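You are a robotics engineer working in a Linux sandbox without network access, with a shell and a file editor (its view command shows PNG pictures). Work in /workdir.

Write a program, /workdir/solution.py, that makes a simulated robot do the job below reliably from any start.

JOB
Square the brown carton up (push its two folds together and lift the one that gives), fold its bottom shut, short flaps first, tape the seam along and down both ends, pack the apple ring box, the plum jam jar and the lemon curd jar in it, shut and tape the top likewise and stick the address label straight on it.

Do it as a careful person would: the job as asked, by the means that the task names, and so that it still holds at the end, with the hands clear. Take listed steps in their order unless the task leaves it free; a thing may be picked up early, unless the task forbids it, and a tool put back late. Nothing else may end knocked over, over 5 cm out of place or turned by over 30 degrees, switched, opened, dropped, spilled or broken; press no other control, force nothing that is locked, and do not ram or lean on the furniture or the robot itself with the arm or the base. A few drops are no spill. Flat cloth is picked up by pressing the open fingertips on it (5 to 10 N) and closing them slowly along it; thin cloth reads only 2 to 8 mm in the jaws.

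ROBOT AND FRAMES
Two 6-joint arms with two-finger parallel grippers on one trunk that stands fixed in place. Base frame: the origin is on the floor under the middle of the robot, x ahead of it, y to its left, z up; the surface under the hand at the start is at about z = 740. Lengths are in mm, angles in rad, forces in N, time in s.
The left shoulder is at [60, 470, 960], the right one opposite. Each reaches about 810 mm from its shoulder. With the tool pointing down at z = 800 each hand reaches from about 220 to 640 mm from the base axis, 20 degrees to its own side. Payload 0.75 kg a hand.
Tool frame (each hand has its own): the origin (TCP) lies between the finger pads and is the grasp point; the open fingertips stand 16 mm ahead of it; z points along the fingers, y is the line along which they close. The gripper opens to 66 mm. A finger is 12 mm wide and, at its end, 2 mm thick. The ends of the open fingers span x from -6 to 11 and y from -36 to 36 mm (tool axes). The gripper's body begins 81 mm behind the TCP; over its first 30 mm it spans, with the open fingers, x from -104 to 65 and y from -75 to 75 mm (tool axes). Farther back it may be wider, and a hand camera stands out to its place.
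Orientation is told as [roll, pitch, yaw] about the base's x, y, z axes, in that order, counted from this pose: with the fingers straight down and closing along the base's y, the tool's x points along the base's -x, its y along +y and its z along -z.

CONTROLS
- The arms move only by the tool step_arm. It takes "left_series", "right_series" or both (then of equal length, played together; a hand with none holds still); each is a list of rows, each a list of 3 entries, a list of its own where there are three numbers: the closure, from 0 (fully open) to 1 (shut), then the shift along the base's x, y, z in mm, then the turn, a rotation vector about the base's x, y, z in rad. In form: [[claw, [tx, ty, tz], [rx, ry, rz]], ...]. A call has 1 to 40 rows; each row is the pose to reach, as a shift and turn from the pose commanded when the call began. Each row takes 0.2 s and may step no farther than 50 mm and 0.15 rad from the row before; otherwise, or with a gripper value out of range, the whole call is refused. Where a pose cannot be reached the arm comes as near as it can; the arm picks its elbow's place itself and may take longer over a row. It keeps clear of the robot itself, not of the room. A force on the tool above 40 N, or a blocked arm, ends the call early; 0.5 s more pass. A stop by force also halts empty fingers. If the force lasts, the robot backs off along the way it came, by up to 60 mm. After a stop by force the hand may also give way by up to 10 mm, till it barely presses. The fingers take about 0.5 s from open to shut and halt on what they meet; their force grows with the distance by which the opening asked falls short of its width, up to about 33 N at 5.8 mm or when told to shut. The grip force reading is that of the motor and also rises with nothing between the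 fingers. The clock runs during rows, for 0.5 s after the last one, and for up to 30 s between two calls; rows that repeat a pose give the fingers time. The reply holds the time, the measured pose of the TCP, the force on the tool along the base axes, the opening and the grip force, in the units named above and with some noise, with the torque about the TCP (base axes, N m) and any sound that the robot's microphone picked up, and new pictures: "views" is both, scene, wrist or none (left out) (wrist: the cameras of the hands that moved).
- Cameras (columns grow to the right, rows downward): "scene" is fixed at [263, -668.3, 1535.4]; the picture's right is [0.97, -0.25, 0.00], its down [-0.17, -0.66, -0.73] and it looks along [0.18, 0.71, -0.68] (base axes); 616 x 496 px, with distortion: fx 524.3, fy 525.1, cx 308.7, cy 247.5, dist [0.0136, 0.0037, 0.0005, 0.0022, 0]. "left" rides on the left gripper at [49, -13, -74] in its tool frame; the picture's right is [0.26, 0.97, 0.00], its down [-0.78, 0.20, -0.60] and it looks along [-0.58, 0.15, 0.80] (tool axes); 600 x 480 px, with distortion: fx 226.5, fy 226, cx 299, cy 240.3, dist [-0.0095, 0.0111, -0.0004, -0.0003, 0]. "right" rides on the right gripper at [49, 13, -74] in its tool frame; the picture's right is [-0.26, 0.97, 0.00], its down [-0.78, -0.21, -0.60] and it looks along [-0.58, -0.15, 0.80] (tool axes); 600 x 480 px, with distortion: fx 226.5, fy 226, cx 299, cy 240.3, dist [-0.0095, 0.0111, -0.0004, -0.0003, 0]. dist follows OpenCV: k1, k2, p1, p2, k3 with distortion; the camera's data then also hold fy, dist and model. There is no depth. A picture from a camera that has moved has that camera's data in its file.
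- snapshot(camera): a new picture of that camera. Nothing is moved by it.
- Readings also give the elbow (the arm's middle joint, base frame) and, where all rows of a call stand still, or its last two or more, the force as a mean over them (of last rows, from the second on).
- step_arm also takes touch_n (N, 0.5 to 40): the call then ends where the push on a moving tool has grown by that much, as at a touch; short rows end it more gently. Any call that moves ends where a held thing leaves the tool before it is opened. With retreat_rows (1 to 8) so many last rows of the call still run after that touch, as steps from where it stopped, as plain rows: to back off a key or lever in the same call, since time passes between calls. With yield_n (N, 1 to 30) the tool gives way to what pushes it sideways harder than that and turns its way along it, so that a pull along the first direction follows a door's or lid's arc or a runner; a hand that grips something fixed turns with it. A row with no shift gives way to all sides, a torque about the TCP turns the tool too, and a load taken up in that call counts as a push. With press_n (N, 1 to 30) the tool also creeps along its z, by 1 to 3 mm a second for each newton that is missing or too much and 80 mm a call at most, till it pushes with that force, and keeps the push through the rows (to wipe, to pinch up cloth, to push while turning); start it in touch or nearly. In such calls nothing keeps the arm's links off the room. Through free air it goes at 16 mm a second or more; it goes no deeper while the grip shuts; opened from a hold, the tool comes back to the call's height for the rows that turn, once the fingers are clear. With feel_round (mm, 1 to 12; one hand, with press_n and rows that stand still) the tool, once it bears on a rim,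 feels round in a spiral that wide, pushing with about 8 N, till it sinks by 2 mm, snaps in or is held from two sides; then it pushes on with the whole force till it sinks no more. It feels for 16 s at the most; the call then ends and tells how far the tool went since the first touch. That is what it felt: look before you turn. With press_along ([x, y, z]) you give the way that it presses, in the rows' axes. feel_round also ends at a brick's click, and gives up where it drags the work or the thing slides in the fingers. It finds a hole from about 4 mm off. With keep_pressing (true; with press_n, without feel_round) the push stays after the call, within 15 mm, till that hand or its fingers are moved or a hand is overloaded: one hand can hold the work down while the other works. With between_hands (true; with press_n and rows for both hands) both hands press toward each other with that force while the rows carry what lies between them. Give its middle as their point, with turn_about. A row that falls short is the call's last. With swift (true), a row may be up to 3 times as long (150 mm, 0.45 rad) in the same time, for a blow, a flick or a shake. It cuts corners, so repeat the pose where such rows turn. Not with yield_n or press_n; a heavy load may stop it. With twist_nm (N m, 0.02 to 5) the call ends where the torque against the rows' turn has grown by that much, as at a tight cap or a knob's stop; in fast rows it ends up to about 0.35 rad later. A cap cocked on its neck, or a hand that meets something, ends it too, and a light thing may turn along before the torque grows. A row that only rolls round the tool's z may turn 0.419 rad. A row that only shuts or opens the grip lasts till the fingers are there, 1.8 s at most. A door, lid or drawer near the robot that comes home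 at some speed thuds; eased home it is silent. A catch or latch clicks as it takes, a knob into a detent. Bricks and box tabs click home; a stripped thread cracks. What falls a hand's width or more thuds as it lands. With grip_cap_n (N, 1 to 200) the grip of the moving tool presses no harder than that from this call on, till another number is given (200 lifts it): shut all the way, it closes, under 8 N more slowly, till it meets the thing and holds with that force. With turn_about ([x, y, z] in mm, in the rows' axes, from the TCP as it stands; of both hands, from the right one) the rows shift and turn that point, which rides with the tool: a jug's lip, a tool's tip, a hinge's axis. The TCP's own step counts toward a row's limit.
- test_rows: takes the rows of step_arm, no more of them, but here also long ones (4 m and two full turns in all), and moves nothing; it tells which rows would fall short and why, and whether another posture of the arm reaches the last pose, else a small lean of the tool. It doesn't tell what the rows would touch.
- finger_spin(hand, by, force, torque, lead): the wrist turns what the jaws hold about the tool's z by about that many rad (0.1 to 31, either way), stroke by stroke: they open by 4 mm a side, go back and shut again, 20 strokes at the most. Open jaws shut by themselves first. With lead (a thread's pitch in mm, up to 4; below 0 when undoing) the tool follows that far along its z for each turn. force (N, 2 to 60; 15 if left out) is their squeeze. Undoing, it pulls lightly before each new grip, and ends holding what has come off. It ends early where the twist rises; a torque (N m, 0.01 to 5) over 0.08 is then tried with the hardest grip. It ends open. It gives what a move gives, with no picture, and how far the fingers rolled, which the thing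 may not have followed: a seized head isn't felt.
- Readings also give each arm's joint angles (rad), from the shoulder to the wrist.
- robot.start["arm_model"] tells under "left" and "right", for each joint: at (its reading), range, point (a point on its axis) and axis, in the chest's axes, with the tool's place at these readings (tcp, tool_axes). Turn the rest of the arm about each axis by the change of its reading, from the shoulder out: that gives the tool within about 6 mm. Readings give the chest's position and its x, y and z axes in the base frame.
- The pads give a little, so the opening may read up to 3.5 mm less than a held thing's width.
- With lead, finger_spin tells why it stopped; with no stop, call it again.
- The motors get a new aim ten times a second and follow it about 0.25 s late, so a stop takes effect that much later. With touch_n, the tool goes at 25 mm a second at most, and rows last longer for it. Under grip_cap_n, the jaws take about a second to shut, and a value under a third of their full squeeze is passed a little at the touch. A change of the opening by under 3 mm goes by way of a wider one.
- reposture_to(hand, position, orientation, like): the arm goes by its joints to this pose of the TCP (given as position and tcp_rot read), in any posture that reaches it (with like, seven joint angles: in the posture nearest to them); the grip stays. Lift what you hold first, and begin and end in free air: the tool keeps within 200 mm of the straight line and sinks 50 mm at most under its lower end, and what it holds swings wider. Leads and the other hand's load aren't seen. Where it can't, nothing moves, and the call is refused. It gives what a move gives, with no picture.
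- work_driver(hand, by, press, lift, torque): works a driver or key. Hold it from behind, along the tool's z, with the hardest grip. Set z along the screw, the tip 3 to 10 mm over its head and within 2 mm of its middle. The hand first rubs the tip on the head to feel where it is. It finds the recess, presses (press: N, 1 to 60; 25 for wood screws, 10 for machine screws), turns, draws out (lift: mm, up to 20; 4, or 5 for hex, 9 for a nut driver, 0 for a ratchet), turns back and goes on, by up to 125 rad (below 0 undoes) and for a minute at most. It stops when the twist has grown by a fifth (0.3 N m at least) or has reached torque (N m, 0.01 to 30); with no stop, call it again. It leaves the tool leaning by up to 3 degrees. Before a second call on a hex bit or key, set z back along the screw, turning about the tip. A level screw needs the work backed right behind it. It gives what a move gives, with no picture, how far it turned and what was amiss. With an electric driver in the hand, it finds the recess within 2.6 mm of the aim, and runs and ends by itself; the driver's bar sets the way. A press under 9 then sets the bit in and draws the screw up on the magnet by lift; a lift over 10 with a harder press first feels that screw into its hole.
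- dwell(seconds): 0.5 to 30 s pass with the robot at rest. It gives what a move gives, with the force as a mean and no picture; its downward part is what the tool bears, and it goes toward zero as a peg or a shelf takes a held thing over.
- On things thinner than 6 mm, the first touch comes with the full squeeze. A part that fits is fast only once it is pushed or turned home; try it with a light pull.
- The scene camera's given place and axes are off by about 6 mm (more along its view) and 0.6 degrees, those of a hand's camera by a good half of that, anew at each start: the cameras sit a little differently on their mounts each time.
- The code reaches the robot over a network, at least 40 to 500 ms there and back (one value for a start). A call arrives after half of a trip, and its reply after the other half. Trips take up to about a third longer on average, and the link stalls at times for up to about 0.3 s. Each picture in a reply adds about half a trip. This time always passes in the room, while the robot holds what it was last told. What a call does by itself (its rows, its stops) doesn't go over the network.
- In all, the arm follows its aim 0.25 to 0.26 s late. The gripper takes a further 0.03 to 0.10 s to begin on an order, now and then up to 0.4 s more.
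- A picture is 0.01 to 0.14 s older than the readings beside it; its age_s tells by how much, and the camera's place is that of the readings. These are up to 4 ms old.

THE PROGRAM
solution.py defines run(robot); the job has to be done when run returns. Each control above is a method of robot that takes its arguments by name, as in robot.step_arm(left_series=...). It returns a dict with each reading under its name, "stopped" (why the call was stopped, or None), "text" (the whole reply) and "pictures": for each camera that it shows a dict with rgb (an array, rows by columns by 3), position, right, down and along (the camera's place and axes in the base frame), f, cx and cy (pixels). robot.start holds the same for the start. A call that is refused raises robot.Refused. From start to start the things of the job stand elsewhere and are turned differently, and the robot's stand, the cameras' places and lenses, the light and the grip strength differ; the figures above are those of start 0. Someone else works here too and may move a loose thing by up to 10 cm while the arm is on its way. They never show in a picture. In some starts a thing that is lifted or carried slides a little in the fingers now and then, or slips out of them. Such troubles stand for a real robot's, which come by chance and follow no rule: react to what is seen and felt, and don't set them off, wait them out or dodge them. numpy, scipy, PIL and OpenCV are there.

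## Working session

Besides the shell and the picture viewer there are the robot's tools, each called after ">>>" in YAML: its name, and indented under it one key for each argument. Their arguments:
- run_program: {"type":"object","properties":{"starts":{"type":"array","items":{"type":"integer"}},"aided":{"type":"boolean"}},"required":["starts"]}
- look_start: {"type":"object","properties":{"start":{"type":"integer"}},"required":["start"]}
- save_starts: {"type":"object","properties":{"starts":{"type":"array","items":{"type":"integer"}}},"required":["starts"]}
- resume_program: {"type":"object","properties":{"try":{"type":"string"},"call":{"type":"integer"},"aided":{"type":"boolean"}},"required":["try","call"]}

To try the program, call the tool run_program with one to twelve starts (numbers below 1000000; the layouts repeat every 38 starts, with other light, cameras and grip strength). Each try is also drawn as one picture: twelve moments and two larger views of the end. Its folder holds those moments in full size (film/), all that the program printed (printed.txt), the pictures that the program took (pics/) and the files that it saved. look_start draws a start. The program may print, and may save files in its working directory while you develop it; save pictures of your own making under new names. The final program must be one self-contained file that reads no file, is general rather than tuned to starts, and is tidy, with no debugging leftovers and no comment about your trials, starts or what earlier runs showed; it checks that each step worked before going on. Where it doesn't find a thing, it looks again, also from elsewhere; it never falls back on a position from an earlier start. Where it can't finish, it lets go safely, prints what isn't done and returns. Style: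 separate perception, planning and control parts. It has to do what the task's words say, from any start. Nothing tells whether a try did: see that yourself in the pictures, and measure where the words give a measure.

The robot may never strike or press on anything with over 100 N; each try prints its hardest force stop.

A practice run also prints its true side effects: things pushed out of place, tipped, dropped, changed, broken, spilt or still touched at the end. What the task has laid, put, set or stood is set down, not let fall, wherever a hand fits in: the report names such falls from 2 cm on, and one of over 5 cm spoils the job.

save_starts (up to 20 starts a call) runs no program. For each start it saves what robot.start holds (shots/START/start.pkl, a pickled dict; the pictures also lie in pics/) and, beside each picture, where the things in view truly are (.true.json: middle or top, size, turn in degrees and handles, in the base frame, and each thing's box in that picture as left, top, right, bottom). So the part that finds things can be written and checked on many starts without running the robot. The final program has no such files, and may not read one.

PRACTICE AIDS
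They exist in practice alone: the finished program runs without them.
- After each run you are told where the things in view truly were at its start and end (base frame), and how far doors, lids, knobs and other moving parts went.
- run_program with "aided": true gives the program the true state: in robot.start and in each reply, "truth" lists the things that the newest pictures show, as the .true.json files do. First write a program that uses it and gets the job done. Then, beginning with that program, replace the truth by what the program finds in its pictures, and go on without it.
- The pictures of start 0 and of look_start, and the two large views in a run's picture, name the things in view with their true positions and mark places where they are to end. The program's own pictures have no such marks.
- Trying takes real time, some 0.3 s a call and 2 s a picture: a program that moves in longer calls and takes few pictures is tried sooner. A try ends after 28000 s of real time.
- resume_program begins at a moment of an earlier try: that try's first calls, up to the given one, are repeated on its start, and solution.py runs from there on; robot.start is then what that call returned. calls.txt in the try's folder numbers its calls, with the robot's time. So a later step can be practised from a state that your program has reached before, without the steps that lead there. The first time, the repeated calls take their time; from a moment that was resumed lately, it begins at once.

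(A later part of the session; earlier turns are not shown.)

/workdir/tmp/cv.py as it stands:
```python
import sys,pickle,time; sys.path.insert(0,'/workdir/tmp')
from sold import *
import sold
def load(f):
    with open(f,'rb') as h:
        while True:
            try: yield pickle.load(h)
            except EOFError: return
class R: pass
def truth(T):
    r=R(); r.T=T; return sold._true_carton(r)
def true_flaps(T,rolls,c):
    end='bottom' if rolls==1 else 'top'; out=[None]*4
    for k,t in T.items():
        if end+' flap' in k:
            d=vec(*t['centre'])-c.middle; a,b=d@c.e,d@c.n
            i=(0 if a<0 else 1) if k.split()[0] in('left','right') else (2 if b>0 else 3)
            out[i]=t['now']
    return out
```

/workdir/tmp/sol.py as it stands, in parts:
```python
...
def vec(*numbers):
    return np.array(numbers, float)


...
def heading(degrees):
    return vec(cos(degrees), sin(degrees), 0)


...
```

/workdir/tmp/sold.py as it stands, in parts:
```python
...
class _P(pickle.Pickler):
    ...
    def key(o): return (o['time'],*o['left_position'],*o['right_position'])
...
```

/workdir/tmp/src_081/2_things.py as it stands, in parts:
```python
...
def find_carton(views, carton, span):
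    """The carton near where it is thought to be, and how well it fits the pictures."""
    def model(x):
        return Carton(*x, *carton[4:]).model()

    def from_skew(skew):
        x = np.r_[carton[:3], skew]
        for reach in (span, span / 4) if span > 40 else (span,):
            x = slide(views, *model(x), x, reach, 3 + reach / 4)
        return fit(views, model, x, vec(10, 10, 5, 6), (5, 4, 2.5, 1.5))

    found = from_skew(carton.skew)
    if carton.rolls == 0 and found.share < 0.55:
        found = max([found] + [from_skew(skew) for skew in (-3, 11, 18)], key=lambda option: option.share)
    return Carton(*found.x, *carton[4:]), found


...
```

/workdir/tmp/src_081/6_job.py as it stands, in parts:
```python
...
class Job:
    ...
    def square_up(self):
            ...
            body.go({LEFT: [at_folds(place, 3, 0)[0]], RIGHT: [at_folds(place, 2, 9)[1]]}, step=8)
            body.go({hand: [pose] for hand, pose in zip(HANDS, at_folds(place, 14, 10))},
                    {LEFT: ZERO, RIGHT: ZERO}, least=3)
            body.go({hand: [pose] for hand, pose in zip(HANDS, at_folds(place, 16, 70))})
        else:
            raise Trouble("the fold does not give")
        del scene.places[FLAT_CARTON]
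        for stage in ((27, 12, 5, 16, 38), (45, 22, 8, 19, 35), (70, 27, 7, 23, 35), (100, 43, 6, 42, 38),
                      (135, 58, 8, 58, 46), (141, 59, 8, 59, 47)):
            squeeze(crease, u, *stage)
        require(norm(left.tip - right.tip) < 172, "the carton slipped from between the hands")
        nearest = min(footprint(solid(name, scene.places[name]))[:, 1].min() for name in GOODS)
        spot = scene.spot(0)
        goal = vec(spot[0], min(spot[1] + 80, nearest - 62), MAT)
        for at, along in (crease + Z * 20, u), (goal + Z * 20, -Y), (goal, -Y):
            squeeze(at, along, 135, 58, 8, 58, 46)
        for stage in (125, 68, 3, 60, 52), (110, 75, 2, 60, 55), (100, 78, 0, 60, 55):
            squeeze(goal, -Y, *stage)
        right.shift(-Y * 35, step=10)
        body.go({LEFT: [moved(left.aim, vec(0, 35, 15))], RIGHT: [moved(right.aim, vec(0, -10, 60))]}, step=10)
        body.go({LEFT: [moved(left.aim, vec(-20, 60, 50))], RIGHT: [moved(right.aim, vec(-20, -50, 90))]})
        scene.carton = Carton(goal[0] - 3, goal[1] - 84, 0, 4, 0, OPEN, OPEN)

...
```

```bash
cd /workdir; W=140 tmp/L 081_start136 '> fold_right' | sed 's/[lrbf]b=\(90\|89\) \?//g' | grep -v "find #\|take_gun:\|reach_for_\|put_gun_ba:" | head -92
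```

```text
 > fold_right_flap #176 t=370
 carton #180 24 [375 -123 -20 -2] moved [1 6 2] err [ 2.6 -1.3  0.7] share 0.57 n 160 (1, (None, None, 93, 0), O) bt=6 ft=
 #181 fold_right:2265 l[382 -54 896] m[-1 -4 1] F[-2 -1 9] g66 r[336 -224 982] m[1 -2 3] F[-2 -1 -0] g40
 #182 fold_right:2265 l[382 -54 896] m[-1 -4 1] F[-2 -1 9] g66 r[343 -207 982] m[0 -0 1] F[-3 -2 -1] g40
 #183 fold_right:2265 l[384 -53 896] m[-3 -5 1] F[-2 2 8] g66 r[352 -194 978] m[-2 3 -0] F[-4 -6 -2] g40
 #184 fold_right:2265 l[389 -49 895] m[-8 -9 2] F[-1 3 8] g66 r[357 -179 972] m[-2 2 -4] F[-4 -8 5] g40
 #185 fold_right:2265 l[389 -49 895] m[-8 -10 2] F[-0 2 9] g66 r[361 -165 960] m[-2 -1 -5] F[-2 -6 7] g40
 #186 fold_right:2267 l[388 -49 895] m[-7 -9 2] F[1 -1 8] g66 r[363 -156 942] m[-2 -3 -3] F[2 0 12] g40
 #187 fold_right:2267 l[386 -52 896] m[-5 -7 1] F[-1 0 6] g66 r[363 -157 926] m[-1 0 -2] F[3 0 13] g40
 < fold_right_flap  [374 -119 870 -21 90] bt=3 ft=8
 > hand_over #187 t=389
 carton #190 24 [377 -118 -22 -2] moved [2 6 -1] err [ 3.   1.4 -0.9] share 0.48 n 126 (1, S, O) bt=3 ft=8
 carton #190 45 [377 -117 -21 -2] moved [2 6 -1] err [ 2.8  1.6 -0.8] share 0.49 n 128 (1, S, O) bt=3 ft=8
 #191 hand_over:2279 l[390 -36 971] m[0 0 1] F[-0 -0 -3] g66 r[363 -157 926] m[-0 1 -1] F[2 -1 15] g40
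 #192 hand_over:2281 l[362 -66 1011] m[1 0 1] F[4 -6 0] g66 r[363 -157 926] m[-0 1 -1] F[2 -1 16] g40
 #193 hand_over:2283 l[356 -79 976] m[1 -3 6] F[-2 4 1] g66 r[363 -157 926] m[-0 1 -1] F[2 -0 16] g40
 #194 hand_over:2283 l[352 -96 956] m[-1 -0 -2] F[-2 6 1] g66 r[363 -157 926] m[-0 1 -1] F[1 -1 17] g40
 #195 hand_over:2283 l[350 -107 936] m[-3 -1 -5] F[-2 7 4] g66 r[363 -157 926] m[-0 1 -1] F[1 -2 16] g40
 #196 hand_over:2285 l[348 -109 927] m[-2 1 -5] F[-1 2 21] g66 r[363 -157 926] m[-0 1 -1] F[3 -1 14] g40
 #197 hand_over:2286 l[345 -111 927] m[1 3 -5] F[-1 3 20] g66 r[342 -194 999] m[6 1 6] F[1 -0 -2] g40
 < hand_over  [372 -124 871 -20 90] bt=6 ft=5
< fold_shut  [372 -124 871 -20 90] bt=6 ft=5
== 5 tape the bottom #197 t=407 real=875
> tape #197 t=407
 > take_gun #197 t=407
 #206 settle:1459 l[345 -111 927] m[1 3 -5] F[-1 -0 22] g66 r[513 -483 752] m[-1 -1 0] F[-2 0 1] g46
 in hand #209 (array([-1.3, -0.6, -1.6]), array([-0.2, -0.1,  0.4])) centre [-5 1 -1] roller w -0.9
 < take_gun True [372 -124 871 -21 90] bt=6 ft=5
 > run_tape #210 t=434
 in hand #213 (array([ 1. ,  0.4, -0. ]), array([-0.3, -0.4, -0.1])) centre [-2 -2 1] roller w 0.2
 carton #216 24 [374 -124 -21 -3] moved [-3 -6 1] err [ 1.7 -0.4  0.2] share 0.60 n 71 (1, S, O) bt=6 ft=5
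 #217 run_tape:2420 l[345 -111 927] m[1 3 -5] F[1 -1 21] g66 r[539 -167 1032] m[2 1 5] F[7 2 -4] g22
 #218 roll_to:2390 l[345 -111 927] m[1 3 -5] F[0 1 22] g66 r[532 -164 1036] m[0 0 2] F[8 2 -4] g22
 #219 roll_to:2390 l[345 -111 927] m[2 3 -5] F[-0 -0 22] g66 r[508 -153 1040] m[-4 2 1] F[12 -0 -3] g23
 > roll_along #219 t=453   90 6
 ~220 [101 1 -36] F [6 1 -8] ax 2 0 rips 1
 ~221 [100 1 -26] F [7 1 -8] ax 2 0 rips 2
 ~222 [100 0 -18] F [6 0 -8] ax 2 0 rips 2
 ~223 [99 1 -8] F [6 2 -7] ax 2 0 rips 3
 ~224 [98 1 2] F [6 1 -8] ax 2 0 rips 3
 < roll_along ['rip', 'rip', 'rip'] [369 -124 872 -21 90] bt=6 ft=5
 #225 roll_to:2390 l[343 -112 927] m[4 5 -5] F[0 1 22] g66 r[519 -159 1101] m[3 -2 -4] F[-6 -2 -8] g22
 #226 roll_to:2390 l[343 -112 927] m[4 5 -5] F[-0 1 21] g66 r[519 -160 1109] m[-1 0 3] F[5 3 -4] g22
 in hand #227 (array([ 0.6, -0.5,  1.7]), array([ 1.7, -1.1, -0.4])) centre [-2 -2 1] roller w 0.3
 #228 roll_to:2390 l[343 -112 927] m[4 5 -5] F[-0 0 22] g66 r[494 -152 1112] m[0 2 1] F[8 3 -1] g22
 #229 roll_to:2390 l[343 -112 927] m[3 4 -5] F[-1 0 21] g66 r[497 -152 1102] m[-1 -1 -5] F[3 -0 9] g22
 > roll_along #229 t=466   0 10
 ~230 [82 0 11] F [4 4 6] ax -0 0 rips 5
 ~231 [74 -0 11] F [4 3 6] ax 0 0 rips 6
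 ~232 [70 0 11] F [5 3 6] ax -0 -0 rips 6
 ~233 [60 1 11] F [4 3 5] ax 0 0 rips 6
 ~234 [51 -0 11] F [4 4 6] ax -0 0 rips 7
 < roll_along ['rip', 'rip', 'rip'] [372 -123 871 -21 90] bt=5 ft=5
 > step_aside #234 t=473
 #235 step_aside:2408 l[342 -112 951] m[5 4 2] F[0 0 -3] g66 r[445 -132 1103] m[1 -0 -5] F[4 2 6] g22
 #236 step_aside:2410 l[387 -62 958] m[-0 -1 -3] F[0 -0 1] g0 r[445 -132 1103] m[1 -0 -5] F[4 1 6] g22
 #237 step_aside:2411 l[388 -64 928] m[-2 2 -7] F[1 -1 19] g0 r[444 -131 1103] m[2 -1 -4] F[4 2 5] g22
 < step_aside  [372 -122 871 -21 90] bt=5 ft=5
 > roll_along #237 t=479   0 10
 ~238 [43 -1 11] F [4 3 5] ax 0 0 rips 7
 ~239 [31 2 11] F [3 3 7] ax 0 -0 rips 8
 ~240 [21 0 11] F [3 5 7] ax -0 -0 rips 9
 ~241 [12 -1 11] F [3 4 6] ax -0 0 rips 9
 ~242 [5 -1 11] F [2 4 6] ax 0 0 rips 9
 ~243 [-5 -0 11] F [2 4 6] ax -0 0 rips 9
 ~244 [-15 -1 10] F [3 3 5] ax -0 0 rips 9
 ~245 [-25 0 11] F [2 4 6] ax -0 0 rips 9
 ~246 [-33 -0 10] F [2 4 6] ax 0 0 rips 9
 ~247 [-43 -1 10] F [2 4 6] ax 0 0 rips 9
 ~248 [-54 1 11] F [1 4 5] ax 0 -0 rips 9
 ~249 [-60 -1 10] F [2 4 6] ax -0 0 rips 9
 ~250 [-72 -1 10] F [2 5 5] ax -0 0 rips 9
 txt #251 heard: snap
 ~251 [-81 0 10] F [3 4 8] ax -0 -0 rips 9
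 ~252 [-91 -0 10] F [1 4 4] ax -0 0 rips 9
 ~253 [-100 -0 10] F [1 4 4] ax -0 0 rips 9
 < roll_along ['rip', 'rip', 'snap'] [379 -104 868 -21 89] bt=-7 ft=5
 #254 roll_to:2390 l[388 -63 925] m[-1 1 -4] F[1 1 19] g0 r[242 -54 1095] m[3 0 4] F[0 -0 -2] g22
 #255 roll_to:2390 l[388 -63 925] m[-1 1 -4] F[0 0 19] g0 r[187 -34 1079] m[-9 6 0] F[1 -2 -4] g22
 #256 roll_to:2390 l[388 -63 925] m[-1 1 -4] F[0 0 17] g0 r[145 -17 1030] m[-4 3 -1] F[2 -4 -4] g22
 in hand #257 (array([ 0.4,  0.8, -0.7]), array([-1.3,  1.2,  0.7])) centre [-4 -0 1] roller w 1.4
 #258 roll_to:2390 l[388 -63 925] m[-2 1 -4] F[1 0 17] g0 r[165 -23 1032] m[-0 1 6] F[-7 7 -6] g22
 > roll_along #258 t=514   -90 6
 ~259 [-110 1 -15] F [-5 1 -1] ax -2 -1 rips 9
 ~260 [-109 -0 -24] F [-7 0 -2] ax -2 -1 rips 9
 ~261 [-109 -0 -32] F [-6 1 -1] ax -2 -1 rips 9
 ~262 [-109 -0 -43] F [-6 0 -2] ax -2 -1 rips 9
 ~263 [-108 2 -50] F [-6 1 -1] ax -2 -1 rips 9
 < roll_along [] [384 -106 869 -21 89] bt=-2 ft=5
 #264 roll_to:2390 l[388 -63 925] m[-2 1 -4] F[0 1 18] g0 r[189 -32 1011] m[-4 1 -0] F[-5 7 -6] g23
 #265 roll_to:2390 l[388 -63 925] m[-2 1 -4] F[1 0 17] g0 r[201 -37 1021] m[-2 -0 -2] F[-5 7 -5] g23
 #266 roll_to:2390 l[388 -63 924] m[-2 1 -4] F[1 0 19] g0 r[215 -42 1030] m[-0 -2 -3] F[-6 7 -3] g23
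```

```bash
cd /workdir; sed -i 's/(135, 58, 8, 58, 46), (141, 59, 8, 59, 47)):/(135, 58, 8, 58, 46)):/; s/right.tip) < 172, "the carton slipped/right.tip) < 185, "the carton slipped/; s/goal\[1\] - 84, 0, 4, 0, OPEN/goal[1] - 84, 0, 7, 0, OPEN/' src/6_job.py; sed -i 's/for skew in (-3, 11, 18)/for skew in (2, 13, 20)/' src/2_things.py; cd tmp; cat > t5.py <<'EOF'
from cv import *
np.set_printoptions(precision=0)
for n,a,b in (136,210,300),(139,0,0),(126,0,0):
  print(n); k=0
  for r in load(f'/workdir/data/081/{n}/views.pkl'):
    if (r[0]=='hand' or k) and k<12:
        k+=1; T=r[3]
        if r[0]!='find': print(r[0],r[1],*['%s%s%s'%(key[:2]+key.split()[1][0],vec(*T[key]['centre']),'%.0f'%T[key].get('now',T[key].get('tilt'))) for key in ('brown carton','back wall','front top flap','back top flap','front bottom flap','back bottom flap') if T[key]['seen']])
EOF
python3 t5.py | sed 's/\. */ /g; s/  */ /g'
```

```text
136
hand 209 brc[404 -48 871 ]90 baw[ 340 -199 871 ]92 frt[403 -52 782 ]5 frb[389 -87 919 ]90 bab[ 354 -161 919 ]90
hand 213 brc[404 -48 871 ]90 baw[ 340 -199 871 ]92 frt[403 -51 782 ]5 frb[389 -87 919 ]90 bab[ 354 -161 919 ]90
carton 216 brc[404 -48 871 ]90 baw[ 340 -199 871 ]92 bat[ 341 -195 782 ]6 frb[389 -87 919 ]90 bab[ 354 -161 919 ]90
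hand 227 brc[404 -48 871 ]90 baw[ 340 -199 871 ]92 bat[ 341 -195 782 ]6 frb[389 -86 919 ]90 bab[ 354 -161 919 ]90
hand 257 brc[411 -28 867 ]89 baw[ 347 -179 871 ]92 bat[ 345 -183 782 ]-4 frb[397 -65 916 ]90 bab[ 362 -140 918 ]90
hand 269 brc[414 -30 867 ]89 baw[ 356 -183 871 ]92 bat[ 355 -186 782 ]-2 frb[402 -67 916 ]90 bab[ 369 -143 918 ]90
hand 272 brc[414 -30 867 ]89 baw[ 356 -183 871 ]92 bat[ 355 -186 782 ]-2 frb[402 -67 916 ]90 bab[ 369 -143 918 ]90
hand 294 brc[414 -30 867 ]89 baw[ 356 -183 871 ]92 frb[402 -67 916 ]90 bab[ 369 -143 918 ]90
hand 298 brc[414 -30 867 ]89 baw[ 356 -183 871 ]92 frb[402 -67 916 ]90 bab[ 369 -143 918 ]90
139
hand 208 brc[401 -42 871 ]90 baw[ 335 -192 871 ]92 frt[399 -47 782 ]6 frb[386 -80 919 ]90 bab[ 350 -154 919 ]90
hand 211 brc[401 -43 871 ]90 baw[ 335 -192 871 ]92 frt[399 -47 782 ]6 frb[386 -80 919 ]90 bab[ 350 -154 919 ]90
carton 214 brc[401 -43 871 ]90 baw[ 335 -192 871 ]92 frt[399 -47 782 ]6 frb[386 -80 919 ]90 bab[ 350 -154 919 ]90
hand 225 brc[400 -42 871 ]90 baw[ 335 -192 871 ]92 frt[399 -46 782 ]6 frb[385 -80 919 ]90 bab[ 349 -154 919 ]90
hand 255 brc[407 -26 867 ]89 baw[ 340 -175 871 ]92 frt[402 -39 780 ]18 frb[392 -63 916 ]90 bab[ 355 -136 918 ]90
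hand 266 brc[408 -25 867 ]89 baw[ 347 -177 871 ]92 frt[403 -39 780 ]18 frb[395 -62 916 ]90 bab[ 361 -137 918 ]90
hand 269 brc[408 -25 867 ]89 baw[ 347 -177 871 ]92 frt[403 -39 780 ]18 frb[395 -62 916 ]90 bab[ 361 -137 918 ]90
hand 290 brc[408 -25 867 ]89 baw[ 347 -177 871 ]92 frt[403 -39 780 ]18 frb[395 -62 916 ]90 bab[ 361 -137 918 ]90
hand 293 brc[408 -25 867 ]89 baw[ 347 -177 871 ]92 frt[403 -39 780 ]18 frb[395 -62 916 ]90 bab[ 361 -137 918 ]90
126
hand 250 brc[404 -33 871 ]90 baw[ 342 -185 871 ]92 frt[404 -37 782 ]4 frb[389 -71 919 ]90 bab[ 355 -146 919 ]90
hand 253 brc[404 -33 871 ]90 baw[ 342 -185 871 ]92 frt[404 -37 782 ]4 frb[389 -71 919 ]90 bab[ 355 -146 919 ]90
carton 256 brc[404 -33 871 ]90 baw[ 342 -185 871 ]92 bat[ 345 -183 782 ]4 frb[389 -71 919 ]90 bab[ 355 -146 919 ]90
hand 267 brc[403 -33 871 ]90 baw[ 342 -185 871 ]92 bat[ 344 -183 782 ]4 frb[389 -71 919 ]90 bab[ 355 -146 919 ]90
hand 297 brc[404 -31 871 ]90 baw[ 343 -183 871 ]92 frb[390 -69 919 ]90 bab[ 356 -144 919 ]90
hand 307 brc[410 -33 871 ]90 baw[ 373 -192 871 ]92 bat[ 373 -192 782 ]1 frb[402 -73 919 ]90 bab[ 380 -152 919 ]90
hand 310 brc[410 -33 871 ]90 baw[ 373 -192 871 ]92 bat[ 373 -192 782 ]1 frb[402 -73 919 ]90 bab[ 380 -152 919 ]90
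hand 332 brc[409 -32 871 ]90 baw[ 372 -192 871 ]92 bat[ 373 -192 782 ]1 frb[401 -72 919 ]90 bab[ 379 -151 919 ]90
hand 335 brc[409 -32 871 ]90 baw[ 372 -191 871 ]92 bat[ 372 -191 783 ]1 frb[401 -72 919 ]90 bab[ 379 -151 920 ]90
```

```bash
cd /workdir; W=130 tmp/L 081_start126 '> step_aside' | sed 's/[lrbf]b=\(90\|89\) \?//g' | sed -n '4,5p;22,46p'; cd tmp; cat > t6.py <<'EOF'
from cv import *
import glob
np.set_printoptions(precision=0)
for f in sorted(glob.glob('/workdir/data/081/*/views.pkl')):
  H=[(r[1],r[3]) for r in load(f) if r[0]=='hand']; o=[]
  for i in range(len(H)-2):
    if 28<=H[i+1][0]-H[i][0]<=32 and H[i+2][0]-H[i+1][0]<15 and H[i][0]-H[i-1][0]>9:
      e=heading(-21 if H[i][1]['back wall']['centre'][2]>850 else -30); n=np.cross(Z,e)
      d=lambda k,a,b:vec(*H[b][1][k]['centre'])-H[a][1][k]['centre']
      o.append('top: n%+.0f e%+.0f/%+.0f near: n%+.0f e%+.0f/%+.0f'%(d('back wall',i,i+1)@n,d('brown carton',i,i+1)@e,d('back wall',i,i+1)@e,d('back wall',i+1,i+2)@n,d('brown carton',i+1,i+2)@e,d('back wall',i+1,i+2)@e))
  print(f[-13:-10],' | '.join(o))
EOF
python3 t6.py
```

```text
 #277 step_aside:2411 l[387 -52 927] m[1 3 -7] F[1 0 18] g0 r[446 -119 1105] m[0 -0 -7] F[3 2 4] g22
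 < step_aside  [375 -109 871 -20 90] bt=3 ft=4
 ~293 [-102 0 13] F [1 4 7] ax -0 -0 rips 15
 < roll_along ['rip', 'rip', 'rip', 'rip', 'rip', 'rip', 'rip', 'rip'] [373 -107 871 -20 90] bt=3 ft=4
 #294 roll_to:2390 l[387 -52 927] m[1 3 -6] F[0 0 20] g0 r[242 -40 1094] m[6 1 5] F[1 0 -3] g22
 #295 roll_to:2390 l[387 -52 927] m[1 3 -6] F[-0 1 20] g0 r[190 -18 1082] m[-11 3 -2] F[0 -4 -5] g22
 #296 roll_to:2390 l[387 -52 927] m[1 3 -6] F[-1 0 20] g0 r[146 -4 1029] m[-3 3 1] F[1 -4 -4] g22
 in hand #297 (array([ 0.2,  0.1, -0.5]), array([-1.2,  0.8,  0.3])) centre [-0 -4 -2] roller w -2.7
 #298 roll_to:2390 l[387 -51 927] m[1 3 -6] F[-1 2 18] g0 r[171 -12 1032] m[-5 4 5] F[-6 6 -5] g22
 > roll_along #298 t=633   -90 6
 ~299 [-105 -1 -14] F [-4 -1 -2] ax -2 -0 rips 16
 ~300 [-105 0 -23] F [-5 -0 -2] ax -2 -0 rips 16
 ~301 [-104 1 -32] F [-5 -1 -2] ax -2 -1 rips 16
 ~302 [-103 -0 -43] F [-4 -1 -2] ax -2 -1 rips 16
 ~303 [-102 -1 -51] F [-4 -1 -2] ax -2 -1 rips 16
 < roll_along [] [391 -112 871 -20 90] bt=2 ft=4
 txt #304 heard: snap
 #304 roll_to:2390 l[387 -52 927] m[1 3 -6] F[-1 2 19] g0 r[193 -17 1010] m[-8 1 -1] F[-5 5 -5] g22
 #305 roll_to:2390 l[387 -52 927] m[1 3 -7] F[-0 1 20] g0 r[158 -6 1010] m[-2 0 -3] F[1 -5 -4] g22
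 #306 run_tape:2447 l[387 -52 927] m[1 3 -7] F[-0 1 19] g0 r[151 -1 1111] m[-0 -3 2] F[0 1 -8] g22
 < run_tape False [392 -112 871 -20 90] bt=2 ft=4
 > put_gun_back #306 t=648
 in hand #307 (array([0.6, 2.1, 1.7]), array([-3.3, -0.3,  2.2])) centre [0 -3 -1] roller w -1.4
 in hand #310 (array([-2.1, -2.3,  1.4]), array([ 2. , -3.4, -2.4])) centre [0 2 -1] roller w -1.4
 #311 put_gun_ba:2369 l[387 -52 927] m[1 3 -7] F[-1 1 18] g0 r[518 -617 772] m[1 0 2] F[1 -0 -1] g22
 #312 lower:1442 l[387 -52 927] m[1 3 -7] F[0 2 19] g0 r[517 -616 763] m[2 -1 0] F[-3 1 -1] g22
 #313 lower:1446 l[387 -52 927] m[1 3 -7] F[-1 1 20] g0 r[517 -616 761] m[1 -1 -1] F[-2 0 0] g22
115 top: n+0 e+0/+0 near: n+1 e-0/+1 | top: n+0 e+0/+0 near: n+0 e+1/+0
117 top: n+0 e-0/+0 near: n-1 e-1/+0 | top: n+0 e+0/+0 near: n+0 e+0/+0
119 top: n+0 e+0/+0 near: n-4 e+0/+0
123 top: n+0 e+0/+0 near: n-2 e+0/+2 | top: n+0 e+0/+0 near: n+0 e+0/+1
124 top: n+1 e-0/-0 near: n+2 e-2/+0 | top: n+0 e+0/+0 near: n-1 e+1/+0
125 top: n+0 e+0/+0 near: n+2 e-0/+0 | top: n+0 e+0/+0 near: n+0 e+0/+0
126 top: n+2 e+0/+0 near: n+2 e+6/+31 | top: n+1 e-0/-0 near: n-1 e+0/+0
135 top: n+0 e+0/+0 near: n+0 e-1/+0 | top: n+0 e+0/+0 near: n+0 e+0/+0
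136 top: n+21 e-1/-1 near: n-1 e+4/+10
139 top: n+18 e+1/-1 near: n+1 e+1/+7 | top: n+0 e+0/+0 near: n+0 e+0/+0
141 top: n+0 e+0/+0 near: n+0 e-0/+1 | top: n+0 e+0/+0 near: n+0 e+0/+0
143 top: n+2 e-0/-1 near: n-8 e+3/+5 | top: n+0 e+0/+0 near: n+0 e+0/+0
```

```bash
cd /workdir; wc -l src/*.py; cat dev/build.sh; ls tmp | head -50; ls data/081
```

```text
   220 src/0_geometry.py
   252 src/1_view.py
   370 src/2_things.py
    83 src/3_route.py
   415 src/4_plan.py
   303 src/5_control.py
   910 src/6_job.py
  2553 total
#!/bin/bash
# build.sh            -> final solution.py
# build.sh dev [exp]  -> with harness (and an experiment that overrides run)
cd /workdir; cat src/[0-9]*.py > tmp/sol.py
if [ "$1" = dev ]; then cat tmp/sol.py dev/hook.py ${2:+dev/$2.py} > solution.py; cat tmp/sol.py dev/hook.py > tmp/sold.py; else cp tmp/sol.py solution.py; fi
python3 -m py_compile solution.py
L
a.png
a.txt
a1.py
a10.py
a11.py
a12.py
a2.py
a3.pkl
a3.py
a4.py
a5.py
a6.out
a6.py
a7.py
a8.py
a9.py
b.png
b.txt
c.png
calt.py
counter
crop.py
cs.py
cv.py
cw.py
dbg.py
e.py
e1.py
e2.py
e3.py
e80.py
e81.py
e82.py
e83.py
e84.py
e85.py
ed.py
free.py
fs.sh
fs2.sh
fv.py
g.png
g.py
gh.py
grid.py
hist.pkl
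hv.py
hv2.py
hv3.py
115
117
119
123
124
125
126
135
136
139
141
143
```

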